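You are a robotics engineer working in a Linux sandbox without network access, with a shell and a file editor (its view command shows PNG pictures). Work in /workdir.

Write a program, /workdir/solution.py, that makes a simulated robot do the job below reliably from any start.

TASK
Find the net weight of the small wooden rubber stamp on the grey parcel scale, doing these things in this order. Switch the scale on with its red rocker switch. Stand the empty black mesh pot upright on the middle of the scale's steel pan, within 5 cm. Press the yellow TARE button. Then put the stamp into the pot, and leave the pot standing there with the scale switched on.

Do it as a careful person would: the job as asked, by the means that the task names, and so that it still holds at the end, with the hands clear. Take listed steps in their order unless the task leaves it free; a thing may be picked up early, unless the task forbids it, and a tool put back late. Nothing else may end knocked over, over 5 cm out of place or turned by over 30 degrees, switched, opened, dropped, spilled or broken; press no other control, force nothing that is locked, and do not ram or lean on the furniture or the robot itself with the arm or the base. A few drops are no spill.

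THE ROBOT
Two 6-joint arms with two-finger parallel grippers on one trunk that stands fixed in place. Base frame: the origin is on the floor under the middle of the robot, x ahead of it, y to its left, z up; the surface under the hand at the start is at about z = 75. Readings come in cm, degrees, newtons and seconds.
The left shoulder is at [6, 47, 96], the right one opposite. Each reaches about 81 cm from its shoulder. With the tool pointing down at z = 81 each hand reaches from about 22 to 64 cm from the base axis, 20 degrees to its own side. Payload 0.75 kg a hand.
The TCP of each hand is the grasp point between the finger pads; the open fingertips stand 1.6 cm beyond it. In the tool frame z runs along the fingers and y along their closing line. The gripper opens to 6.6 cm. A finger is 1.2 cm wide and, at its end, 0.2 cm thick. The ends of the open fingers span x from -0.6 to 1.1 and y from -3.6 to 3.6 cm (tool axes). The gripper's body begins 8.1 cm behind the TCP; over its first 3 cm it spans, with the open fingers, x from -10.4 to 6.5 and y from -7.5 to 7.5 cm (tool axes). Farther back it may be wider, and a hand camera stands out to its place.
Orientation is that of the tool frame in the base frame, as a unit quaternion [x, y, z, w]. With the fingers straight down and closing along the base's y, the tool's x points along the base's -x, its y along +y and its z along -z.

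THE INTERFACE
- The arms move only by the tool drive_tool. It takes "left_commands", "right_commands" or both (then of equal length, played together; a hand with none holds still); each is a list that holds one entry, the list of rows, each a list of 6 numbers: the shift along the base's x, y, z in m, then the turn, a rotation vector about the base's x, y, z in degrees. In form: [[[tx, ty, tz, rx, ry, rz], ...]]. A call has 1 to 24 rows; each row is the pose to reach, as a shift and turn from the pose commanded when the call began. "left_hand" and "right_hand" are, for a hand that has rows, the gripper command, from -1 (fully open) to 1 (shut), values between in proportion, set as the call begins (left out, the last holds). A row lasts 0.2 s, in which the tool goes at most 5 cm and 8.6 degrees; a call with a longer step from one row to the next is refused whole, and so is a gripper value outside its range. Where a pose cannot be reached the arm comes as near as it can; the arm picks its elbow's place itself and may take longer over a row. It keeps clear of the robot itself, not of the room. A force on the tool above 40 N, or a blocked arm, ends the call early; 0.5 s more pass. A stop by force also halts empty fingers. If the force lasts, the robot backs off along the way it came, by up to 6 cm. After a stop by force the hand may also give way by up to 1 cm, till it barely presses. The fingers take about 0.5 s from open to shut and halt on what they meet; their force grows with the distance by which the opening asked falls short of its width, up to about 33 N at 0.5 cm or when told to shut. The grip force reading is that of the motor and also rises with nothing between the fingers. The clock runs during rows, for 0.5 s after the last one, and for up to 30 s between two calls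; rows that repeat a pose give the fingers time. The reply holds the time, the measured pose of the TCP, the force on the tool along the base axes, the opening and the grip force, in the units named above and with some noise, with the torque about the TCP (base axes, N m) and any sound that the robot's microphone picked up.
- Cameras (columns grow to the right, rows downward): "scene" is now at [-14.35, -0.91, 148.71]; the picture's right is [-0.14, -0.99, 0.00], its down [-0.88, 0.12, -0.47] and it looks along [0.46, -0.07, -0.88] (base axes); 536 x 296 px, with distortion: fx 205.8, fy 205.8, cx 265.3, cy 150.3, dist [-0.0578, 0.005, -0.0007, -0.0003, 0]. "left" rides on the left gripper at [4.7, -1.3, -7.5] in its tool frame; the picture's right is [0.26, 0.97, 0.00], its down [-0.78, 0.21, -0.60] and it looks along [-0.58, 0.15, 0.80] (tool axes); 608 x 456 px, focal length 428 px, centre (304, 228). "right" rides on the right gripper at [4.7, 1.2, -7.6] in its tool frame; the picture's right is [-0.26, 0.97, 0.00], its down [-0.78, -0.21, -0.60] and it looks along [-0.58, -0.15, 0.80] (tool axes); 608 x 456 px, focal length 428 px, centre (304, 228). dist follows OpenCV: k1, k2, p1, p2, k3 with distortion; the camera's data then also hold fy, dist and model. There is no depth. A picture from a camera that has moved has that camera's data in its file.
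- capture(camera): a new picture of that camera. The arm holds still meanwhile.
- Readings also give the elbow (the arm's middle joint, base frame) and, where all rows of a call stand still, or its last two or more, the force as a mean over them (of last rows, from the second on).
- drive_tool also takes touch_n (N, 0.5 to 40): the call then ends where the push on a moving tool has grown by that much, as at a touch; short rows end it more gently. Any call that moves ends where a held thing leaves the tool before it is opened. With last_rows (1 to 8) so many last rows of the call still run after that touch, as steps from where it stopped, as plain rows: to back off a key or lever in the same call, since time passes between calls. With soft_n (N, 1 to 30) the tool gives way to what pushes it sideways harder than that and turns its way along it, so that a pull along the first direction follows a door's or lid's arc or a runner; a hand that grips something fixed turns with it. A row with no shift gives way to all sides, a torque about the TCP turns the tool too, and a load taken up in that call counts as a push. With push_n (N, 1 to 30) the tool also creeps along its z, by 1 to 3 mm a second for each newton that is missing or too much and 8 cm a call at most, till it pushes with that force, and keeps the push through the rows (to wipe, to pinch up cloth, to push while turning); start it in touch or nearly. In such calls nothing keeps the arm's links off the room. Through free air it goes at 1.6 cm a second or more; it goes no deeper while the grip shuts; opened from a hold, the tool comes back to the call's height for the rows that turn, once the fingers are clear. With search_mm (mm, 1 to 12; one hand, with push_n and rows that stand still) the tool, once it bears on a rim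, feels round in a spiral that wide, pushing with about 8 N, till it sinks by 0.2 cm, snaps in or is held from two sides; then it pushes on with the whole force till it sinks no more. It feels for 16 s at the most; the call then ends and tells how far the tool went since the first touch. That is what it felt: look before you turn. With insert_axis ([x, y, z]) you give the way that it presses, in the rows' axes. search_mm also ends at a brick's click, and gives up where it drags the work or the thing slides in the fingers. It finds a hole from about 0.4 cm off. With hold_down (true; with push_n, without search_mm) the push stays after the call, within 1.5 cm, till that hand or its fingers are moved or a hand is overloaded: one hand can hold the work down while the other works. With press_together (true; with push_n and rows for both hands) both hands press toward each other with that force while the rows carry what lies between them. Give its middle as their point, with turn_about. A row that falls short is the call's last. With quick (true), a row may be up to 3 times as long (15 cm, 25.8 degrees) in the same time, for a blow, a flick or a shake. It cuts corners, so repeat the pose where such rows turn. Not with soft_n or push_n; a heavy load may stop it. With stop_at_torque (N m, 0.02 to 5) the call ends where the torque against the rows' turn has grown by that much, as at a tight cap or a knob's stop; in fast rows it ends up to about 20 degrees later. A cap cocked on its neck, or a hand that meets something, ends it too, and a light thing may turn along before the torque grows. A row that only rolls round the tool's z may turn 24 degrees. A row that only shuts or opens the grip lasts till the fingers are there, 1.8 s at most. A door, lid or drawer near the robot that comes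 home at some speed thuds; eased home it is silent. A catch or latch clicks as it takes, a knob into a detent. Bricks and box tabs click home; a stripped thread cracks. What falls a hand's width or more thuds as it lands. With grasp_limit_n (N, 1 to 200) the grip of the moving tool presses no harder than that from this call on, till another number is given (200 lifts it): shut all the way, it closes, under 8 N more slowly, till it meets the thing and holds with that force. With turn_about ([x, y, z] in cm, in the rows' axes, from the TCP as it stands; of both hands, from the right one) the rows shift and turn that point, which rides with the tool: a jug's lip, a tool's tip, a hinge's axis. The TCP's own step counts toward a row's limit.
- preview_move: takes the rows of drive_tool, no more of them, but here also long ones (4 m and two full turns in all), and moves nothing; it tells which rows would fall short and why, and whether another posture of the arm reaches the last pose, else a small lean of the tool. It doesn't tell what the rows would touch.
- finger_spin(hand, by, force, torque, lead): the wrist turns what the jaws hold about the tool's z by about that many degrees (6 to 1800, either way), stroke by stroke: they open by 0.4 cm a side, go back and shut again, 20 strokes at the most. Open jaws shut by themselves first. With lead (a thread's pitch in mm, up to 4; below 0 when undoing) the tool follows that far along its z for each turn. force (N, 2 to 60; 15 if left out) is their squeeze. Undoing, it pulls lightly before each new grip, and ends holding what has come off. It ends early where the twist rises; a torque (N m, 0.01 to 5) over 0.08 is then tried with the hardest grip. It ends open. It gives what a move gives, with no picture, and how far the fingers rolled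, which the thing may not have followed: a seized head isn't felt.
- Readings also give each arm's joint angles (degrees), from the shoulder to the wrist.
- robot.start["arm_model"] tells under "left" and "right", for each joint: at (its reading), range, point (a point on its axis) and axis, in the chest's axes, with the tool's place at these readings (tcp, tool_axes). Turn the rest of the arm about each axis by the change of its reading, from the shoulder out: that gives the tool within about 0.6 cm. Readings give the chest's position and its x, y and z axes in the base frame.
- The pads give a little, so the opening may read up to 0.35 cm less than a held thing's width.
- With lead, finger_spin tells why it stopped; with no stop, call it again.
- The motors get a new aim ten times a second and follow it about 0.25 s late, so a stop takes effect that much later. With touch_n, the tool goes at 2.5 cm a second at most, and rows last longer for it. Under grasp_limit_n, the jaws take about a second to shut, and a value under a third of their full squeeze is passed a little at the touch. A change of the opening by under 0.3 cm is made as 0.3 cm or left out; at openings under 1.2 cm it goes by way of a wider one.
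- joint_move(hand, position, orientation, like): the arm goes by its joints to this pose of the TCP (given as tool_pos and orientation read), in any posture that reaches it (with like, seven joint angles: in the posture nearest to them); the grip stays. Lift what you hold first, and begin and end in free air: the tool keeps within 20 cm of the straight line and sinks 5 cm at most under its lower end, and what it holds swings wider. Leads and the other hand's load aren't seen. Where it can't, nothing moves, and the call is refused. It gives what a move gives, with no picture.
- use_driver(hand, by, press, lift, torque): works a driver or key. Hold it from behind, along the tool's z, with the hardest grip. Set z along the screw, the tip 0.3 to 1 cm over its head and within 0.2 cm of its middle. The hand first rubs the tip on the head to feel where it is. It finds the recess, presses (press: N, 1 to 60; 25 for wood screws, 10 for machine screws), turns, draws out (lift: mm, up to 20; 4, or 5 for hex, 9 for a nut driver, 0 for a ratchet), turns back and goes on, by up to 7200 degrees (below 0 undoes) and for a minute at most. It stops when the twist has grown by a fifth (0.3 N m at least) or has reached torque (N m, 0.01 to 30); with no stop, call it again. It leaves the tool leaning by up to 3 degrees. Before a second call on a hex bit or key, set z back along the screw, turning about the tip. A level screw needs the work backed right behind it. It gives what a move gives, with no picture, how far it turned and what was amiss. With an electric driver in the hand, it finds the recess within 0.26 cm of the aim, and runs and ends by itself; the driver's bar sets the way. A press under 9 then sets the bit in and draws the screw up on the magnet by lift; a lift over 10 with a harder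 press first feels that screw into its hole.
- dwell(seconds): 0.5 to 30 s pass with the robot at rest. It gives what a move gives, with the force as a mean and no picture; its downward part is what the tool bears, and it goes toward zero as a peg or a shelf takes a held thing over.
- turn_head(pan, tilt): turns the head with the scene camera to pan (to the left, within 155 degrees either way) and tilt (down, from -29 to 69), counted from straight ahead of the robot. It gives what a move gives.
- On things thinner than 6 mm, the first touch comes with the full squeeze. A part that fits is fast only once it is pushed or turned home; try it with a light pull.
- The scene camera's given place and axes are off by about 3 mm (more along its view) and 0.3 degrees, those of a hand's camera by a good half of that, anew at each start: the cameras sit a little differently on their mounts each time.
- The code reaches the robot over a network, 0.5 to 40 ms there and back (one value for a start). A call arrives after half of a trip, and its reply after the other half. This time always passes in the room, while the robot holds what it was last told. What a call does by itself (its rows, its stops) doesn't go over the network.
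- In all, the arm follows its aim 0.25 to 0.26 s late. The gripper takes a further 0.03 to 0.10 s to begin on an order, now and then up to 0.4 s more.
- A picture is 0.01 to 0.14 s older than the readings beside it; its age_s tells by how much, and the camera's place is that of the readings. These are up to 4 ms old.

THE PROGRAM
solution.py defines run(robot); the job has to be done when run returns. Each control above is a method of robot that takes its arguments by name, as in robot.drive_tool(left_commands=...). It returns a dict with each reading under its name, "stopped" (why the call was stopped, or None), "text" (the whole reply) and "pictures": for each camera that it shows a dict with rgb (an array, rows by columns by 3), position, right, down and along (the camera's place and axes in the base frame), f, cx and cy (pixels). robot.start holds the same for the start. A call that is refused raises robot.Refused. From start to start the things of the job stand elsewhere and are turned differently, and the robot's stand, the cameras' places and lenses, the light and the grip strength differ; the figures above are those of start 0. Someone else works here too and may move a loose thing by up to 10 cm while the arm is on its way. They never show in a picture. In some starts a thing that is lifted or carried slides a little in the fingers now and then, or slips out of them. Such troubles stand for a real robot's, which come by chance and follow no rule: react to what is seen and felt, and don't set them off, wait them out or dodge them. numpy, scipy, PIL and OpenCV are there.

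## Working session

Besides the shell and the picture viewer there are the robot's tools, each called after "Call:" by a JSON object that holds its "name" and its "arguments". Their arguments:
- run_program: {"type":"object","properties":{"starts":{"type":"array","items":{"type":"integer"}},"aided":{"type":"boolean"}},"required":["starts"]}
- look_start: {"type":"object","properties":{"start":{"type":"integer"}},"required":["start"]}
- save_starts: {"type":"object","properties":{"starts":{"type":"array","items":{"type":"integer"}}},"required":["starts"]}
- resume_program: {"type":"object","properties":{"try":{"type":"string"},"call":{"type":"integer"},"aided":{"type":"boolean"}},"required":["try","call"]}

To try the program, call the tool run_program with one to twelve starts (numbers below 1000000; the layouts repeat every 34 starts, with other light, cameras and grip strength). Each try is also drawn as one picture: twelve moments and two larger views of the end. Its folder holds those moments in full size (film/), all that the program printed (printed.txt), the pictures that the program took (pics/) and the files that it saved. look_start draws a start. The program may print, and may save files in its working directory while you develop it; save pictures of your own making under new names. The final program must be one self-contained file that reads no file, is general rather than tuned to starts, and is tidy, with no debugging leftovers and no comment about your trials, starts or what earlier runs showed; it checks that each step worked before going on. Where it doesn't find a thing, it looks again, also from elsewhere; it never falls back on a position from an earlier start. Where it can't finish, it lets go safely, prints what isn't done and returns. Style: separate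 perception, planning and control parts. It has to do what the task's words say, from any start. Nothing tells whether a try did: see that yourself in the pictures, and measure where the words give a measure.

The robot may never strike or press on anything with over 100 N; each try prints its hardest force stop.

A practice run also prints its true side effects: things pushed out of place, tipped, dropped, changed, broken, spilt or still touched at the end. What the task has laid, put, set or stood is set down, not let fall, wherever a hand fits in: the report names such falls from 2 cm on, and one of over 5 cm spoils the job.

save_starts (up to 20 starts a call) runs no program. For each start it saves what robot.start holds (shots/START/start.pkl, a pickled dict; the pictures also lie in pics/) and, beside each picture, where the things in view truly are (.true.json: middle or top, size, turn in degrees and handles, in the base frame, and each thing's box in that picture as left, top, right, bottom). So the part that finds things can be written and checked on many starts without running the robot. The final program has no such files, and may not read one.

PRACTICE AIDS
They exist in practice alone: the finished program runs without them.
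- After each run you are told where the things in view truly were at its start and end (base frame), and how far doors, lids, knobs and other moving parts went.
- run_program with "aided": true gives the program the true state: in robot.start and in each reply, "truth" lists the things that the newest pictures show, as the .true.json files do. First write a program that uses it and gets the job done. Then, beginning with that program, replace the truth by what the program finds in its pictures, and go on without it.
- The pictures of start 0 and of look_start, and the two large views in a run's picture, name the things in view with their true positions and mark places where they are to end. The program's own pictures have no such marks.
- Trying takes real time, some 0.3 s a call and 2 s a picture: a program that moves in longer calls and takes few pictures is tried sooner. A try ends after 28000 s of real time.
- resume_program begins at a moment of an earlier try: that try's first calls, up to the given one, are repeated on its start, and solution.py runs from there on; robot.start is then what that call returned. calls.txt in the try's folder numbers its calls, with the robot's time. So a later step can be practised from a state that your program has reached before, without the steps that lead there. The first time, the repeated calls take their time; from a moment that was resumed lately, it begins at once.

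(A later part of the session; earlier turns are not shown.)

```bash
cd /workdir && cat src/c_vision.py
```

```text
# ---------------------------------------------------------------------------------------------
# Perception
# ---------------------------------------------------------------------------------------------

class View:
    """A picture, its camera's pose, and the pixels that show the robot or what it holds."""

    def __init__(self, picture, camera=None, pivot=None):
        self.rgb = np.asarray(picture["rgb"], np.float32)
        self.camera = camera or camera_pose(picture)
        self.pivot = self.camera.p if pivot is None else pivot  # the camera's errors turn about it
        self.focal = np.array([picture["f"], picture.get("fy", picture["f"])])
        self.centre = np.array([picture["cx"], picture["cy"]]) - 0.5
        self.distortion = picture.get("dist")
        self.blocked = np.ones(self.rgb.shape[:2], np.uint8)
        self.blocked[3:-3, 3:-3] = 0
        self._images = {}

    def project(self, points):
        q = self.camera.inverse(points)
        xy = q[..., :2] / np.maximum(q[..., 2:], 0.3)
        if self.distortion is not None:
            k1, k2, p1, p2, k3 = self.distortion
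            r2 = np.minimum((xy ** 2).sum(-1, keepdims=True), 3.0)
            skew = 2 * (xy @ (p2, p1))[..., None]
            xy = xy * (1 + r2 * (k1 + r2 * (k2 + r2 * k3)) + skew) + r2 * (p2, p1)
        return xy * self.focal + self.centre

    def pixel_size(self, point):
        return max(self.camera.inverse(point)[2], 1.0) / self.focal[0]

    def block(self, corners, margin):
        """Leave out the pixels of a convex body and so many pixels around it."""
        hull = cv2.convexHull(np.round(self.project(corners)).astype(np.int32))
        cv2.fillConvexPoly(self.blocked, hull, 1)
        cv2.polylines(self.blocked, [hull], True, 1, 2 * margin + 1)

    def pixels(self, uv):
        """The rows and columns of points, held within the picture."""
        height, width = self.blocked.shape
        return (np.clip(uv[..., 1] + 0.5, 0, height - 1).astype(int),
                np.clip(uv[..., 0] + 0.5, 0, width - 1).astype(int))

    def shows(self, uv):
        return self.blocked[self.pixels(uv)] == 0

    def image(self, channel, blur):
        if (channel, blur) not in self._images:
            mixed = np.dstack([self.rgb, np.ptp(self.rgb, axis=2)]) @ np.float32(CHANNELS[channel])
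            self._images[channel, blur] = cv2.GaussianBlur(mixed, (0, 0), blur)
        return self._images[channel, blur]

    def slopes(self, channel, blur):
        """Where a channel falls: vectors of length near 1 at clear edges, and near 0 elsewhere."""
        rows, columns = np.gradient(self.image(channel, blur))
        fall = -np.dstack([columns, rows]) * (2.5 * blur)
        fall /= np.linalg.norm(fall, axis=2, keepdims=True) + 15.0
        return fall * (self.blocked == 0)[..., None]


def camera_pose(picture):
    axes = np.array([picture["right"], picture["down"], picture["along"]], float).T
    return Pose(np.array(picture["position"], float), Rotation.from_matrix(axes).as_matrix())


def sample(image, uv):
    return cv2.remap(image, uv.astype(np.float32), None, cv2.INTER_LINEAR, borderMode=cv2.BORDER_REPLICATE)


def outline(view, shape, pose, spacing):
    """Per part, points on its silhouette (in the thing's frame) and their outward picture normals."""
    hulls = []
    for part in shape:
        uv = view.project(pose(part.corners)).astype(np.float32)
        order = cv2.convexHull(uv, returnPoints=False)[:, 0]
        hulls.append((part, part.corners[order], uv[order], pose(part.corners)[:, 2].mean()))
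    for part, corners, uv, height in hulls:
        if part.channel is None or len(corners) < 3:
            continue
        ends = np.concatenate([[0.0], np.cumsum(np.linalg.norm(np.roll(uv, -1, 0) - uv, axis=1))])
        count = int(np.clip(ends[-1] / spacing, 20, 300))
        along = (np.arange(count) + 0.5) * ends[-1] / count
        side = np.clip(np.searchsorted(ends, along) - 1, 0, len(corners) - 1)
        share = (along - ends[side]) / (ends[side + 1] - ends[side] + 1e-9)
        step = (np.roll(corners, -1, 0) - corners)[side]
        points = corners[side] + share[:, None] * step
        at = view.project(pose(points))
        tangents = unit(view.project(pose(points + 0.05 * unit(step))) - at)
        normals = tangents[:, ::-1] * (1.0, -1.0)
        seen = np.ones(count, bool)
        for other, _, hull, other_height in hulls:
            if other.solid and other_height > height + 0.2:
                seen &= [cv2.pointPolygonTest(hull, (float(u), float(v)), True) < -1 for u, v in at]
        yield part, points[seen], normals[seen]


def nearest_edges(view, channel, uv, normals, span):
    """How far along each normal the channel falls most sharply, and by how much it falls there."""
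    blur = 0.8 if span <= 5 else 1.5
    offsets = np.arange(-span - 2, span + 2.1, 0.5)
    lines = uv[:, None] + offsets[:, None] * normals[:, None]
    tangents = (normals[:, ::-1] * (1.0, -1.0))[:, None]
    profile = sum(sample(view.image(channel, blur), lines + k * tangents) for k in (-1.5, 0.0, 1.5)) / 3
    fall = (profile[:, :-4] - profile[:, 4:]) * 1.5 * blur * view.shows(lines)[:, 2:-2]
    offsets = offsets[2:-2]
    peaks = (fall[:, 1:-1] >= fall[:, :-2]) & (fall[:, 1:-1] > fall[:, 2:])
    best = 1 + np.argmax(fall[:, 1:-1] * peaks * np.exp(-0.7 * (offsets[1:-1] / span) ** 2), axis=1)
    before, top, after = (fall[np.arange(len(uv)), best + k] for k in (-1, 0, 1))
    between = np.clip(0.5 * (before - after) / np.minimum(before - 2 * top + after, -1e-6), -0.5, 0.5)
    return offsets[best] + 0.5 * between, top * peaks[np.arange(len(uv)), best - 1]


@dataclass(frozen=True)
class Doubt:
    """How far a guessed pose may be off: across, up, in its yaw, and by a turn about the view's pivot."""
    across: float
    up: float
    yaw: float
    aim: float = 0.0


@dataclass(frozen=True)
class Fit:
    pose: Pose
    support: dict  # per part, the share of its visible outline that lies on an edge
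    visible: dict  # per part, the share of its outline that is in view
    score: float  # the mean support of the parts, each counted as far as it is in view


def fit_shape(view, shape, guess, doubt, spans=(12, 8, 4, 2.5, 2.5), spacing=5.0):
    """Move a shape from a guessed pose till its outline lies on the picture's edges."""
    sigma = np.array([doubt.across, doubt.across, doubt.up, doubt.yaw] + 3 * [doubt.aim])

    def pose_at(x):
        x = x * sigma
        return guess.turned(x[3] * UP).shifted(x[:3]).turned(x[4:], view.pivot)

    def edges(pose, span):
        for part, points, normals in outline(view, shape, pose, spacing):
            uv = view.project(pose(points))
            shown = view.shows(uv)
            offsets, falls = np.zeros((2, 0))
            if shown.any():
                offsets, falls = nearest_edges(view, part.channel, uv[shown], normals[shown], span)
            yield part, points[shown], normals[shown], uv[shown], offsets, falls, shown.sum() / max(len(uv), 1)

    x = np.zeros(7)
    for span in spans:
        found = [(points, normals, (uv * normals).sum(1) + offsets, part.weight * np.clip(falls / 20 - 0.2, 0, 1))
                 for part, points, normals, uv, offsets, falls, _ in edges(pose_at(x), span)]
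        points, normals, targets, weights = (np.concatenate(column) for column in zip(*found))

        def misses(x):
            return (view.project(pose_at(x)(points)) * normals).sum(1) - targets

        slopes = np.array([(misses(x + 0.01 * e) - misses(x)) / 0.01 for e in np.eye(7)])
        for tolerance in (span, span / 2, span / 4, span / 4):
            miss = misses(x)
            w = 0.3 * weights / (1 + (miss / max(tolerance, 0.8)) ** 2) ** 2 / max(1.0, span / 3) ** 2
            x = x - np.linalg.solve((slopes * w) @ slopes.T + np.eye(7), (slopes * w) @ miss + x)

    support, visible, counts = {}, {}, {}
    for part, _, _, _, offsets, falls, share in edges(pose_at(x), 3):
        support[part.name] = np.sum((abs(offsets) < 1.5) & (falls > 8)) / max(len(falls), 1)
        visible[part.name] = share
        counts[part.name] = part.weight * min(1.0, 2.5 * share)
    score = sum(support[name] * counts[name] for name in counts) / max(sum(counts.values()), 1.2)
    return Fit(pose_at(x), support, visible, score)


def focus(shape):
    """The middle of a shape's main parts."""
    return np.mean([part.corners.mean(0) for part in shape if part.weight == 1.0] or [np.zeros(3)], axis=0)


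def likely_poses(view, shape, guesses, radius, blur, count):
    """Slide each guess over a level square; return the poses whose outlines best follow the picture's slopes."""
    step = 1.3 * blur * view.pixel_size(guesses[0](focus(shape)))
    ticks = np.arange(-radius, radius + 1e-6, step)
    shifts = box(ticks, ticks, (0.0,))
    slopes = {part.channel: view.slopes(part.channel, blur) for part in shape if part.channel}
    scores = np.zeros((len(guesses), len(shifts)))
    for score, guess in zip(scores, guesses):
        for part, points, normals in outline(view, shape, guess, 10.0 * blur):
            if len(points):
                uv = view.project(guess(points) + shifts[:, None])
                score += part.weight * (slopes[part.channel][view.pixels(uv)] * normals).sum(2).mean(1)
    best, which = scores.max(0), scores.argmax(0)
    poses = []
    for _ in range(count):
        k = best.argmax()
        poses.append(guesses[which[k]].shifted(shifts[k]))
        best[np.linalg.norm(shifts - shifts[k], axis=1) < 4 * step] = -np.inf
    return poses


def best_fit(view, shape, guesses, doubt, **options):
    return max((fit_shape(view, shape, guess, doubt, **options) for guess in guesses), key=lambda fit: fit.score)


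def find_close(view, shape, guess, radius, yaws=(0,)):
    """A thing in a hand camera's picture, within a radius of a guess that the hand's sag may have tilted."""
    middle = guess(focus(shape))
    leans = [np.zeros(3)] + [turn(UP * a) @ (4.0, 0, 0) for a in range(0, 360, 72)]
    guesses = [guess.turned(UP * yaw, middle).turned(lean, middle).shifted(UP * height)
               for yaw in yaws for lean in (leans if len(yaws) == 1 else leans[:1]) for height in (0, -1.2, 1.2)]
    starts = [guess] + likely_poses(view, shape, guesses, radius, 2.5, 3)
    return best_fit(view, shape, starts, Doubt(1.5, 1.5, 8.0, 3.5))


def find_mount(picture, mount, opening):
    """A hand camera's pose in the tool frame, trued by where the fingers show in its picture."""
    view = View(picture, mount)
    view.blocked[int(0.72 * len(view.blocked)):] = 1
    fingers = [Part(str(side), finger(side, opening), "dark", solid=False) for side in (-1, 1)]
    fit = fit_shape(view, fingers, Pose(np.zeros(3), np.eye(3)), Doubt(0.2, 0.2, 0.2), (20, 14, 8, 4, 2.5), 4.0)
    return fit.pose.inverse @ mount if fit.score > 0.7 else mount


def contrast(view, part, pose):
    """How much a flat part of the panel stands out from the panel at its two ends."""
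    middle, image = part.corners.mean(0), view.image(part.channel, 0.6)
    inside = middle + 0.4 * (part.corners - middle)
    beside = middle + box((-1, 1), (0,), (0,)) * (np.ptp(part.corners[:, 0]) / 2 + 1.0)
    return sample(image, view.project(pose(inside))[None]).mean() - sample(image, view.project(pose(beside))[None]).mean()


def find_scale(view, middle, radius):
    """The scale in a picture of the scene camera, or None."""
    guesses = [Pose(middle, turn(UP * yaw)) for yaw in range(0, 180, 4)]
    for start in likely_poses(view, [PAN], guesses, radius, 1.5, 3):
        fit = fit_shape(view, [PAN], start, Doubt(2.0, 0.3, 4.0), (5, 3, 2), 3.0)
        ways = fit.pose, fit.pose.turned(180 * UP)
        marks = [np.sum(np.clip([contrast(view, part, pose) for part in PANEL], -20, 40)) for pose in ways]
        if fit.support["pan"] > 0.7 and max(marks) > 55 and np.ptp(marks) > 25:
            return ways[int(np.argmax(marks))]
    return None


def find_far(view, shape, guesses, radius):
    """A small thing in a picture of the scene camera: the fits within a radius of some guesses, best first."""
    starts = likely_poses(view, shape, guesses, radius, 0.8, 3)
    fits = [fit_shape(view, shape, start, Doubt(0.7, 0.1, 15.0), (2, 2), 1.5) for start in starts]
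    return sorted(fits, key=lambda fit: -fit.score)


def find_held(view, shape, tool, held):
    """A thing in the fingers, which may have turned about their closing line or slid down."""
    doubt = Doubt(0.3, 0.3, 3.0, 4.0)
    fit = fit_shape(view, shape, tool @ held, doubt)
    if min(fit.support.values()) > 0.6:
        return fit
    guesses = [(tool @ held).turned(angle * tool.R[:, 1], tool(FINGERTIP / 2)).shifted(-drop * UP)
               for angle in (0, -9, 9, -18, 18) for drop in (0.0, 0.8)]
    return best_fit(view, shape, guesses, doubt)


def wood_in_pot(view, pot):
    """The share of the pot's floor, as far as it shows through the mouth, that is covered with wood; or None."""
    inside = view.blocked == 0
    for height in (POT_FLOOR, POT_HEIGHT):
        disc = np.zeros_like(view.blocked)
        ring = view.project(pot(lathe((POT_INSIDE, height))))
        cv2.fillConvexPoly(disc, cv2.convexHull(np.round(ring).astype(np.int32)), 1)
        inside &= disc > 0
    if inside.sum() * view.pixel_size(pot.p) ** 2 < 20:
        return None
    warmth = view.image("wood", 1.5) / (view.image("light", 1.5) + 15)
    return np.mean(warmth[inside] > np.percentile(warmth[inside], 25) + 0.15)


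def display_image(view, scale):
    """The display seen square on, 20 pixels a cm; and the share of it that is in view."""
    (left, low, z), (right, high, _) = DISPLAY.min(0), DISPLAY.max(0)
    x, y = np.meshgrid(np.arange(left + 0.2, right - 0.2, 0.05), np.arange(high - 0.15, low + 0.15, -0.05))
    uv = view.project(scale(np.dstack([x, y, np.full_like(x, z)])))
    return sample(view.image("light", 0.5), uv), view.shows(uv).mean()


def glyph_image(glyph):
    image = np.zeros((4 * 59, 4 * 32), np.uint8)
    stroke = np.array([point.split(",") for point in GLYPHS[glyph].split()], np.int32)
    cv2.polylines(image, [4 * stroke], False, 255, 29)
    return cv2.GaussianBlur(np.float32(image[::4, ::4]), (0, 0), 1.3)


def read_digits(image):
    """The number on the display, as text; "" if the display is blank, None if it can't be made out."""
    image = cv2.GaussianBlur(image, (0, 0), 1.0)
    depth = cv2.morphologyEx(image, cv2.MORPH_BLACKHAT, cv2.getStructuringElement(cv2.MORPH_ELLIPSE, (15, 15)))
    ink = depth / (cv2.blur(cv2.dilate(depth, np.ones((5, 21), np.uint8)), (9, 3)) + 6.0)
    ink = cv2.copyMakeBorder(ink, 3, 3, 3, 3, cv2.BORDER_CONSTANT, value=0)

    def match(glyph, left):
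        left = int(round(left))
        return cv2.matchTemplate(ink[:, left:left + 38], glyph_image(glyph), cv2.TM_CCOEFF_NORMED).max()

    lefts = {count: (image.shape[1] - (count + 1.6) * DIGIT_WIDTH) / 2 for count in (1, 2, 3, 4)}
    unit_match, count = max((match("g", left + (count + 0.5) * DIGIT_WIDTH), count) for count, left in lefts.items())
    if unit_match < 0.55:
        return "" if np.percentile(depth[5:-5, 40:-40], 90) < 6 and image.mean() < 235 else None
    text = ""
    for place in range(count):
        matches = sorted((match(digit, lefts[count] + place * DIGIT_WIDTH), digit) for digit in "0123456789")
        if matches[-1][0] < max(0.6, matches[-2][0] + 0.02):
            return None
        text += matches[-1][1]
    return text


def read_display(view, scale):
    image, shown = display_image(view, scale)
    return read_digits(image) if shown > 0.93 else None
```

```bash
cd /workdir && cat src/d_plan.py
```

```text
# ---------------------------------------------------------------------------------------------
# Planning
# ---------------------------------------------------------------------------------------------

BENCH_HEIGHT = 75.0
# Shares of the arm's length from shoulder to wrist. The straighter the arm, the more force its friction reads as.
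EASY_STRETCH, FULL_STRETCH = 0.91, 0.951
TRAVEL_HEIGHT = 22.0  # of the empty tool over the bench
CARRY_HEIGHT = 2.5  # of a carried thing's foot over the pan
KNOB_GRIP = np.array([0.3, 0.0, 0.9])  # the knob's widest place in the tool frame
GRIPPER_BODY = np.vstack([box(np.linspace(-10.4, 6.5, 6), np.linspace(-7.5, 7.5, 5), (-8.1, -11.1)),
                          box((-4, 0, 4), (-4, 0, 4), (-5.5, -15.0, -20.0))])


class Kinematics:
    """An arm of waist, shoulder, elbow and a three-axis wrist, measured from the robot's own model."""

    def __init__(self, model, chest):
        points = chest(model["point"])
        self.shoulder = points[1]
        self.upper_arm = np.linalg.norm(points[3] - points[1])
        self.forearm = np.linalg.norm(points[5] - points[3])
        self.hand = np.linalg.norm(chest(model["tcp"]) - points[5])

    def forearm_frame(self, waist, shoulder, elbow):
        """The wrist's place, with z along the forearm and y along the elbow's axis."""
        upper, lower = (turn(UP * waist) @ turn((0, pitch, 0)) for pitch in (shoulder, shoulder + elbow))
        return Pose(self.shoulder + self.upper_arm * upper[:, 2] + self.forearm * lower[:, 2], lower)

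    def pose(self, joints):
        wrist = Rotation.from_euler("ZYZ", joints[3:], degrees=True).as_matrix()
        return self.forearm_frame(*joints[:3]) @ Pose(self.hand * wrist[:, 2], wrist)

    def stretch(self, pose):
        """The share of the arm's length that a tool pose asks for."""
        return np.linalg.norm(pose((0, 0, -self.hand)) - self.shoulder) / (self.upper_arm + self.forearm)

    def joints(self, pose):
        """The joint angles for a tool pose, elbow up. A roll of 0 has the camera toward the shoulder."""
        span = pose((0, 0, -self.hand)) - self.shoulder
        a, b, c = self.upper_arm, self.forearm, np.linalg.norm(span)
        elbow = np.degrees(np.arccos(np.clip((c * c - a * a - b * b) / (2 * a * b), -1, 1)))
        lift = np.degrees(np.arccos(np.clip((a * a + c * c - b * b) / (2 * a * c), -1, 1)))
        arm = heading(span), angle_between(span, UP) - lift, elbow
        w = self.forearm_frame(*arm).R.T @ pose.R
        return np.array([*arm, heading(w[:, 2]), angle_between(w[:, 2], UP), heading((-w[2, 0], w[2, 1]))])

    def bearing(self, point):
        return heading(point - self.shoulder)

    def strain(self, pose):
        """0 for a pose well within the joints' ranges, and growing as it nears and passes their ends."""
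        _, shoulder, elbow, twist, pitch, roll = self.joints(pose)
        stretch = self.stretch(pose)
        excess = (8 * (stretch - EASY_STRETCH), 30 * (stretch - FULL_STRETCH), shoulder - 78, elbow - 150,
                  abs(twist) - 100, 14 - pitch, (30 - pitch) / 100, pitch - 118, abs(roll) - 164)
        return float(np.maximum(excess, 0).sum())

    def leaned_into_reach(self, pose, pivot):
        """The pose, leaned about a pivot by as little as brings the wrist within reach."""
        for _ in range(6):
            angle = np.clip(100 * (self.stretch(pose) - FULL_STRETCH), 0.0, 5.0)
            pose = pose.turned(turn(UP * self.bearing(pose.p)) @ (0, -angle, 0), pivot)
        return pose

    def raised(self, pose, height):
        """The pose at that height or above, drawn in toward the shoulder as far as its reach needs."""
        pose = pose.shifted(UP * max(height - pose.p[2], 0.0))
        inward = unit(flat(self.shoulder - pose.p))
        for _ in range(80):
            if self.stretch(pose) <= FULL_STRETCH:
                break
            pose = pose.shifted(0.25 * inward)
        return pose

    def path(self, start, goal, step):
        """Poses from start to goal on an arc round the waist, the tool rolling the way its joint allows."""
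        def coordinates(pose):
            bearing = self.bearing(pose.p)
            local = Pose(self.shoulder, turn(UP * bearing)).inverse @ pose
            lean = turn_onto(-UP, local.R[:, 2])
            level = (turn(lean) @ tool_axes(0, 0, 0)).T @ local.R
            roll = self.joints(pose)[5]
            return np.array([bearing, *local.p, *lean, roll + wrapped(heading(level[:, 0]) - roll)])

        def pose_at(c):
            return Pose(self.shoulder, turn(UP * c[0])) @ Pose(c[1:4], turn(c[4:7]) @ tool_axes(0, 0, c[7]))

        a, b = coordinates(start), coordinates(goal)
        turning = abs(b[0] - a[0]) + np.linalg.norm((b - a)[4:])
        count = int(max(1, np.ceil(np.linalg.norm(goal.p - start.p) / step), np.ceil(turning / min(7.5, 5 * step))))
        return [start] + [pose_at(a + (b - a) * (k + 1) / count) for k in range(count)]


def tool_axes(bearing, tilt, roll):
    """Fingers down, leaning toward a bearing. The camera is under the fingers at roll 0, over them at 180."""
    return turn(UP * bearing) @ turn((0, 180 - tilt, 0)) @ turn(UP * roll)


def gap_to_box(points, pose, corners):
    local = pose.inverse(points)
    outside = np.maximum(corners.min(0) - local, local - corners.max(0))
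    return (np.linalg.norm(np.maximum(outside, 0), axis=1) + np.minimum(outside.max(1), 0)).min()


class World(dict):
    """The poses of the things, as far as they are known."""

    def crowding(self, tool, ignore=None):
        """By how much the gripper's body lacks a safe distance from the bench and the things."""
        points = tool(GRIPPER_BODY)
        gaps = [gap_to_box(points, pose, thing.bounds) for thing, pose in self.items() if thing is not ignore]
        return max(0.0, 2.5 - min([points[:, 2].min() - BENCH_HEIGHT - 2.0, *gaps]))

    def is_over_pan(self, point):
        return SCALE in self and (abs(self[SCALE].inverse(point)) <= PAN.corners.max(0) + 99 * UP).all()

    def ground(self, point):
        """The point of the pan or the bench that lies under a point."""
        return flat(point) + UP * (self[SCALE].p[2] if self.is_over_pan(point) else BENCH_HEIGHT)

    @property
    def pot_offset(self):
        """How far the pot stands from the middle of the pan."""
        return np.linalg.norm(self[POT].p - self[SCALE].p) + 99 * (self[POT].lean > 10) if POT in self else np.inf


def cheapest(options):
    return min(options, key=lambda option: option[0])[1:]


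def view_cost(axes):
    """A price for how far the hand camera's line of sight past the fingertips is from the vertical."""
    return (angle_between(axes @ (-0.45, 0.0, 0.89), -UP) / 25) ** 2


def fingertip(axes):
    """The point of the shut fingertips to press with, in the tool frame: toward the edge that is lower."""
    return FINGERTIP + (0.25 * np.clip(-axes[2, 0] / 0.15, -1, 1), 0.0, 0.0)


def pressing_pose(point, axes):
    return Pose(point - axes @ fingertip(axes), axes)


def plan_press(arms, world, point):
    """The arm and the tool's axes for looking at a point of the panel and pressing it."""
    def options():
        for side, arm in arms.items():
            for tilt, roll in product(range(5, 50, 4), range(-160, 161, 20)):
                axes = tool_axes(arm.bearing(point), tilt, roll)
                contact = pressing_pose(point, axes)
                look = contact.shifted(UP * SCALE.looks[0])
                across = abs(axes[:, 0] @ world[SCALE].R[:, 0])
                cost = (tilt / 20) ** 2 + view_cost(axes) + 0.5 * across + 3 * (arm.strain(contact) + arm.strain(look))
                yield cost + 5 * (world.crowding(contact) + world.crowding(look)), side, axes
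    return cheapest(options())


def plan_look(arms, world, point, near, distance, avoid=()):
    """An arm and a tool pose that show a point between the open fingers, from no line of sight in avoid."""
    clear_of_pot = POT in world and np.linalg.norm(flat(point - world[POT].p)) > POT_RADIUS

    def options():
        for side, arm in arms.items():
            for tilt, roll in product(range(-10, 50, 6), range(-160, 161, 20)):
                axes = tool_axes(arm.bearing(point), tilt, roll)
                sight = axes @ unit(np.array([-0.45, 0.0, 0.89]))
                tool = Pose(point - (distance - 9.0) * sight, axes)
                cost = view_cost(axes) + 3 * arm.strain(tool) + 5 * world.crowding(tool)
                cost += np.linalg.norm(turn_vector(axes @ near[side].R.T)) / 120
                cost += np.linalg.norm(tool.p - near[side].p) / 25
                if clear_of_pot:
                    line = np.linspace(point, tool((4.7, 0, -7.5)), 15)
                    fingers = tool(box((0,), (-5, 0, 5), (1.6, -3.0)))
                    gap = gap_to_box(np.vstack([line, fingers]), world[POT], POT.bounds)
                    cost += 3 * max(0.0, 3.0 - gap)
                yield cost + sum(4 * (angle_between(sight, line) < 14) for line in avoid), side, tool, sight
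    return cheapest(options())


def plan_spot(arms, scale, pot_side, stamp_side):
    """Where to stand the pot: the middle of the pan, or a little nearer where the arms' reach is short."""
    def options():
        for shift in box(np.arange(-3, 3.1, 0.5), np.arange(-3, 3.1, 0.5), (0,)):
            if np.linalg.norm(shift) <= 3.0:
                spot = scale.p + shift
                far = [np.linalg.norm(flat(spot - arms[side].shoulder)) for side in (stamp_side, pot_side)]
                yield max(far[0] - 58, 0) ** 2 + 0.4 * max(far[1] - 62, 0) ** 2 + 1.2 * shift @ shift, spot
    return cheapest(options())[0]


def wall_grip(pot, axes, wall):
    """The tool's pose with the pot's wall between the fingers; wall is the sign of tool y toward that wall."""
    outward = wall * unit(flat(axes[:, 1]))
    depth = 1.5 - angle_between(axes[:, 2], -UP) / 40  # slanting fingers bear on less of the curved wall
    return Pose(pot((0, 0, POT_HEIGHT - depth)) + (POT_RADIUS - 0.1) * outward, axes)


def knob_grip(stamp, axes):
    return Pose(stamp((0, 0, KNOB_HEIGHT)) - axes @ KNOB_GRIP, axes)


def plan_transfer(arm, world, thing, grips, above):
    """A grip that suits both where a thing stands and the place above its goal.

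    Each of the grips is a function of the thing's pose and the tool's axes; the result is one of the pose."""
    stands = world[thing]

    def cost_at(pose, grip, tilt, swing, heights):
        tool = grip(pose, tool_axes(arm.bearing(pose.p) + swing, tilt, 180))
        strain = sum(arm.strain(tool.shifted(UP * height)) for height in heights)
        return 3 * strain + 5 * world.crowding(tool, thing) + abs(swing) / 200

    def options():
        for grip, tilt, sign in product(grips, range(12, 37 if thing is STAMP else 31, 3), (-1, 1)):
            swings = [sign * swing for swing in range(12, 130, 6)]
            pick, swing = min((cost_at(stands, grip, tilt, s, (0, thing.looks[0])), s) for s in swings)
            place = min(cost_at(Pose(above, np.eye(3)), grip, tilt, s, (0,)) for s in swings[:8])
            axes = tool_axes(arm.bearing(stands.p) + swing, tilt, 180)
            yield pick + place + (tilt / 22) ** 2, partial(grip, axes=axes)
    return cheapest(options())[0]


def plan_hold(arm, held, point, roll_sign):
    """The tool's pose that has a held thing upright with its foot at a point, turned as suits the arm."""
    def options():
        for yaw in range(0, 360, 4):
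            tool = Pose(point, turn(UP * yaw)) @ held.inverse
            roll = arm.joints(tool)[5]
            yield 3 * arm.strain(tool) + abs(roll - 155 * roll_sign) / 50 + 50 * (roll * roll_sign < 0), tool
    return cheapest(options())[0]


def room_in_pot(pot, points):
    """The least distance from the pot's wall of those points that are under its rim."""
    local = pot.inverse(points)
    under = local[local[:, 2] < POT_HEIGHT + 0.1]
    return POT_INSIDE - np.linalg.norm(under[:, :2], axis=1).max(initial=0.0)


def plan_lowering(arm, pot, entry, held, opening):
    """The tool's lowest pose with the stamp in the pot and room for the fingers to open.

    Leaning the stamp puts the slanting fingers nearer to the middle of the pot's mouth."""
    wedges = [finger(side, opening + 0.3) for side in (-1, 1)]
    edges = np.vstack([np.linspace(wedge[:4], wedge[4:], 23).reshape(-1, 3) for wedge in wedges])
    block = held(box((-3, 3), (-1.4, 1.4), (0.0, 2.0)))
    forward = unit(flat(entry.R[:, 0]))

    def options():
        for lean, shift, gap in product(range(-8, 15, 2), np.arange(-0.4, 0.61, 0.1), np.arange(0.0, 3.1, 0.1)):
            tool = entry.turned(lean * np.cross(UP, forward))
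            corners = tool(block)
            tool = tool.shifted(flat(pot.p - corners.mean(0)) + shift * forward
                                + UP * (pot.p[2] + POT_FLOOR + gap - corners[:, 2].min()))
            fall = tool(block).mean(0)[2] - 1.0 - pot.p[2] - POT_FLOOR
            lack = max(0, -room_in_pot(pot, tool(edges))) + max(0, 0.25 - room_in_pot(pot, tool(block)))
            yield fall + abs(lean) / 40 + 8 * lack + 200 * max(0, arm.stretch(tool) - FULL_STRETCH), tool, gap
    return cheapest(options())
```

```bash
cd /workdir && cat src/e_hand.py
```

```text
# ---------------------------------------------------------------------------------------------
# Control
# ---------------------------------------------------------------------------------------------

FULL_OPENING = 6.6
MOST_PUSH = 36.0  # N
BEARING_FORCE = 16.0  # N; more upward force than the joints' friction accounts for
JOINT_PLAY = np.array([0.18, 0.85, 0.32, 0.1, 0.25, 0.15])  # how far each joint's friction holds it behind its aim


class Setback(Exception):
    """An attempt at a step has failed; the step may be tried again."""


@dataclass
class Load:
    """A thing in a hand."""
    thing: Thing
    held: Pose  # in the tool frame
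    origin: np.ndarray  # where it was picked up


class Body:
    """The robot, its latest readings and its scene camera."""

    def __init__(self, robot):
        self.robot = robot
        self.readings = robot.start
        self.chest = Pose(np.array(robot.start["chest position"]), np.array(robot.start["chest axes"]).T)
        self.sounds = []
        self.hands = {side: Hand(self, side) for side in ("left", "right")}
        self.arms = {side: hand.arm for side, hand in self.hands.items()}

    def call(self, control, **arguments):
        try:
            self.readings = getattr(self.robot, control)(**arguments)
        except self.robot.Refused as refusal:
            raise Setback(f"the robot refused a move ({refusal})")
        self.sounds += [line for line in self.readings["text"].splitlines() if line.startswith("heard")]
        return self.readings

    def heard(self, sound):
        return any(sound in line for line in self.sounds)

    def picture(self, camera):
        return self.robot.capture(camera=camera)["pictures"][camera]

    def nearest_side(self, point):
        return min(self.arms, key=lambda side: np.linalg.norm(point - self.arms[side].shoulder))

    def take_turn(self, side):
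        """The hand of that side, with the other one out of its way."""
        self.hands["left" if side == "right" else "right"].park()
        return self.hands[side]

    def park(self):
        for hand in sorted(self.hands.values(), key=lambda hand: hand.tool.p[2]):
            hand.park()

    def scene(self, pan, tilt):
        """A new view of the scene camera, with the grippers left out."""
        if not np.allclose(self.readings["head pan, tilt"], (pan, tilt), atol=1.0):
            self.call("turn_head", pan=pan, tilt=tilt)
        view = View(self.picture("scene"))
        for hand in self.hands.values():
            view.block(hand.tool(box((-10, 6.5), (-7.5, 7.5), (-8, -13))), 1)
            for side in (-1, 1):
                view.block(hand.tool(np.vstack([finger(side, hand.opening), finger_root(side, hand.opening)])), 2)
        return view


class Hand:
    """One arm with its gripper and camera.

    The joints' readings miss some degrees of sag. Each look at a thing whose upright is known updates
    a correction for that, and all poses given to or by this class are the corrected ones."""

    def __init__(self, body, side):
        self.body, self.side = body, side
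        self.arm = Kinematics(body.robot.start["arm_model"][side], body.chest)
        picture = body.robot.start["pictures"][side]
        self.stated_mount = self.reading.inverse @ camera_pose(picture)
        self.mount = find_mount(picture, self.stated_mount, self.opening)
        self.correction = np.eye(3)
        self.play = np.zeros(6)
        self.command = self.reading  # the sum of all commands; only its changes are used
        self.load = None

    def _read(self, name):
        return np.array(self.body.readings[f"{self.side}_{name}"])

    @property
    def reading(self):
        return Pose(self._read("tool_pos"), Rotation.from_quat(self._read("orientation")).as_matrix())

    @property
    def tool(self):
        return Pose(self.reading.p, self.correction @ self.reading.R)

    @property
    def opening(self):
        return float(self._read("opening"))

    @property
    def force(self):
        return self._read("wrist_force")

    @property
    def roll_sign(self):
        return np.sign(self.arm.joints(self.reading)[5])

    def view(self):
        picture = self.body.picture(self.side)
        reading = camera_pose(picture) @ self.stated_mount.inverse
        tool = Pose(reading.p, self.correction @ reading.R)
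        view = View(picture, tool @ self.mount, tool.p)
        for side in (-1, 1):
            view.block(tool(finger(side, self.opening)), 6)
            view.block(tool(finger_root(side, self.opening)), 10)
        return view

    def straighten(self, view, seen, expected):
        """Take the tilt between a thing as seen and as it must stand for the hand's own; return the thing's pose."""
        fix = turn_onto(seen.R @ expected.R[2], UP)
        self.correction = turn(fix) @ self.correction
        return seen.turned(fix, view.pivot)

    def _drive(self, rows, **options):
        """Drive through poses, each given as its shift and turn from the last command."""
        self.command = self.command.turned(rows[-1][3:]).shifted(rows[-1][:3])
        rows = [[float(value) for value in row * (0.01, 0.01, 0.01, 1, 1, 1)] for row in np.array(rows)]
        return self.body.call("drive_tool", **{f"{self.side}_commands": [rows]}, **options)

    def _follow(self, path, rest=2):
        """Drive along poses as they should read, each joint led by the play that its friction asks for."""
        joints, play = self.arm.joints(path[0]), self.play
        offset = self.arm.joints(self.reading) - joints
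        aims = [self.arm.pose(joints + play)]
        for pose in path[1:]:
            change = wrapped(self.arm.joints(pose) - joints)
            joints = joints + change
            play = np.clip(play + 12 * JOINT_PLAY * change, -JOINT_PLAY, JOINT_PLAY)
            start, aim = aims[-1], self.arm.pose(joints + play)
            shift, rotation = aim.p - start.p, turn_vector(aim.R @ start.R.T)
            count = int(max(np.linalg.norm(shift) / 4.5, np.linalg.norm(rotation) / 8.3)) + 1
            aims += [start.turned(rotation * k / count).shifted(shift * k / count) for k in range(1, count + 1)]
        aims += [aims[-1]] * rest
        for first in range(0, len(aims) - 1, 24):
            reply = self._drive([aims[first].step_to(aim) for aim in aims[first + 1:first + 25]])
            if reply["stopped"]:
                self.play = np.zeros(6)
                return reply["stopped"]
            if "out of reach" in reply["text"]:
                break
        self.play = np.clip(play + wrapped(joints + offset - self.arm.joints(self.reading)), -JOINT_PLAY, JOINT_PLAY)
        return None

    def _target(self, goal, pivot=None):
        target = Pose(goal.p, self.correction.T @ goal.R)
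        return self.arm.leaned_into_reach(target, goal.p if pivot is None else pivot)

    def move(self, goal, within=0.5, step=2.5, pivot=None):
        """Go to a pose, and correct till the tool is within that distance of it."""
        target = self._target(goal, pivot)
        stops = 0
        for _ in range(7):
            miss = np.linalg.norm((target.p - self.reading.p) * (1.0, 1.0, 0.6))
            if miss < within and np.linalg.norm(turn_vector(target.R @ self.reading.R.T)) < 0.6 + 3 * within:
                return
            if self._follow(self.arm.path(self.reading, target, step), 4 if within < 0.3 else 2):
                stops += 1
                if stops > (2 if self.arm.stretch(self.reading) > EASY_STRETCH else 0):
                    raise Setback(f"a force has stopped the {self.side} arm")
            elif self.force[2] > BEARING_FORCE and self.reading.p[2] > target.p[2] + 0.2:
                raise Setback(f"the {self.side} hand has come down on something")
        if np.linalg.norm(target.p - self.reading.p) > within + 0.8:
            raise Setback(f"the {self.side} arm can't get to its place")

    def rise(self, height):
        if self.tool.p[2] < height - 1.0:
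            lifted = self.arm.raised(self.reading, height)
            self.move(Pose(lifted.p, self.correction @ lifted.R), 1.5)

    def travel(self, goal, within=0.5):
        """Go to a pose by way of a height that is clear of all things."""
        height = BENCH_HEIGHT + TRAVEL_HEIGHT
        if np.linalg.norm(flat(goal.p - self.tool.p)) > 4 or np.linalg.norm(turn_vector(goal.R @ self.tool.R.T)) > 20:
            self.rise(height)
            self.move(self.arm.raised(goal, height), 2.0, 3.5)
        self.move(goal, within)

    def park(self):
        """Stand clear of the things and of the scene camera's view."""
        place = self.arm.shoulder + (23.0, -0.06 * self.arm.shoulder[1], 9.0)
        if np.linalg.norm(place - self.tool.p) > 4:
            self.rise(BENCH_HEIGHT + TRAVEL_HEIGHT)
            roll = np.clip(self.arm.joints(self.reading)[5], -150, 150)
            self.move(Pose(place, tool_axes(self.arm.bearing(place), 0, roll)), 3.0, 3.5)

    def grip(self, opening):
        """Open the fingers that wide; 0 shuts them."""
        command = float(np.clip(1 - 2 * opening / FULL_OPENING, -1, 1))
        self._drive([[0.0] * 6] * 3, **{f"{self.side}_hand": command})

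    def _sink(self, depth):
        """Step down by at most that depth, steering the tool along the vertical; yield each step's descent.

        Left to themselves, the soft joints would let the tool slide sideways as the force on it grows."""
        start = self.reading
        stopped = self._follow([start, start.shifted(-0.25 * UP)])
        for _ in range(int(4 * depth) + 30):
            height = self.reading.p[2]
            if stopped or height < start.p[2] - depth:
                return
            step = 0.6 * self.reading.step_to(start)
            step[2] = -0.25
            stopped = self._drive([step] * 3)["stopped"]
            yield height - self.reading.p[2]

    def feel_down(self, depth):
        """Step down by at most that depth; tell whether something has come to bear the tool or its load."""
        lag, friction = 0.0, 7.0
        for sunk in self._sink(depth):
            lag = max(0.0, lag + 0.22 - sunk)
            if sunk > 0.18:
                friction = max(friction, self.force[2])
            if lag > 0.9 or self.force[2] > friction + 4.0:
                return True
        return bool(self.body.readings["stopped"])

    def push(self, depth):
        """Push straight down, by at most that depth, and come back the same way; tell whether something clicked."""
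        command, play = self.command, self.play
        self.body.sounds.clear()
        for _ in self._sink(depth):
            if self.body.heard("click") or np.linalg.norm(self.force) > MOST_PUSH:
                break
        if not self.body.readings["stopped"]:
            way_back = self.command.step_to(command)
            self._drive([way_back * min(k / 5, 1.0) for k in range(1, 8)])
            self.play = play
        return self.body.heard("click")
```

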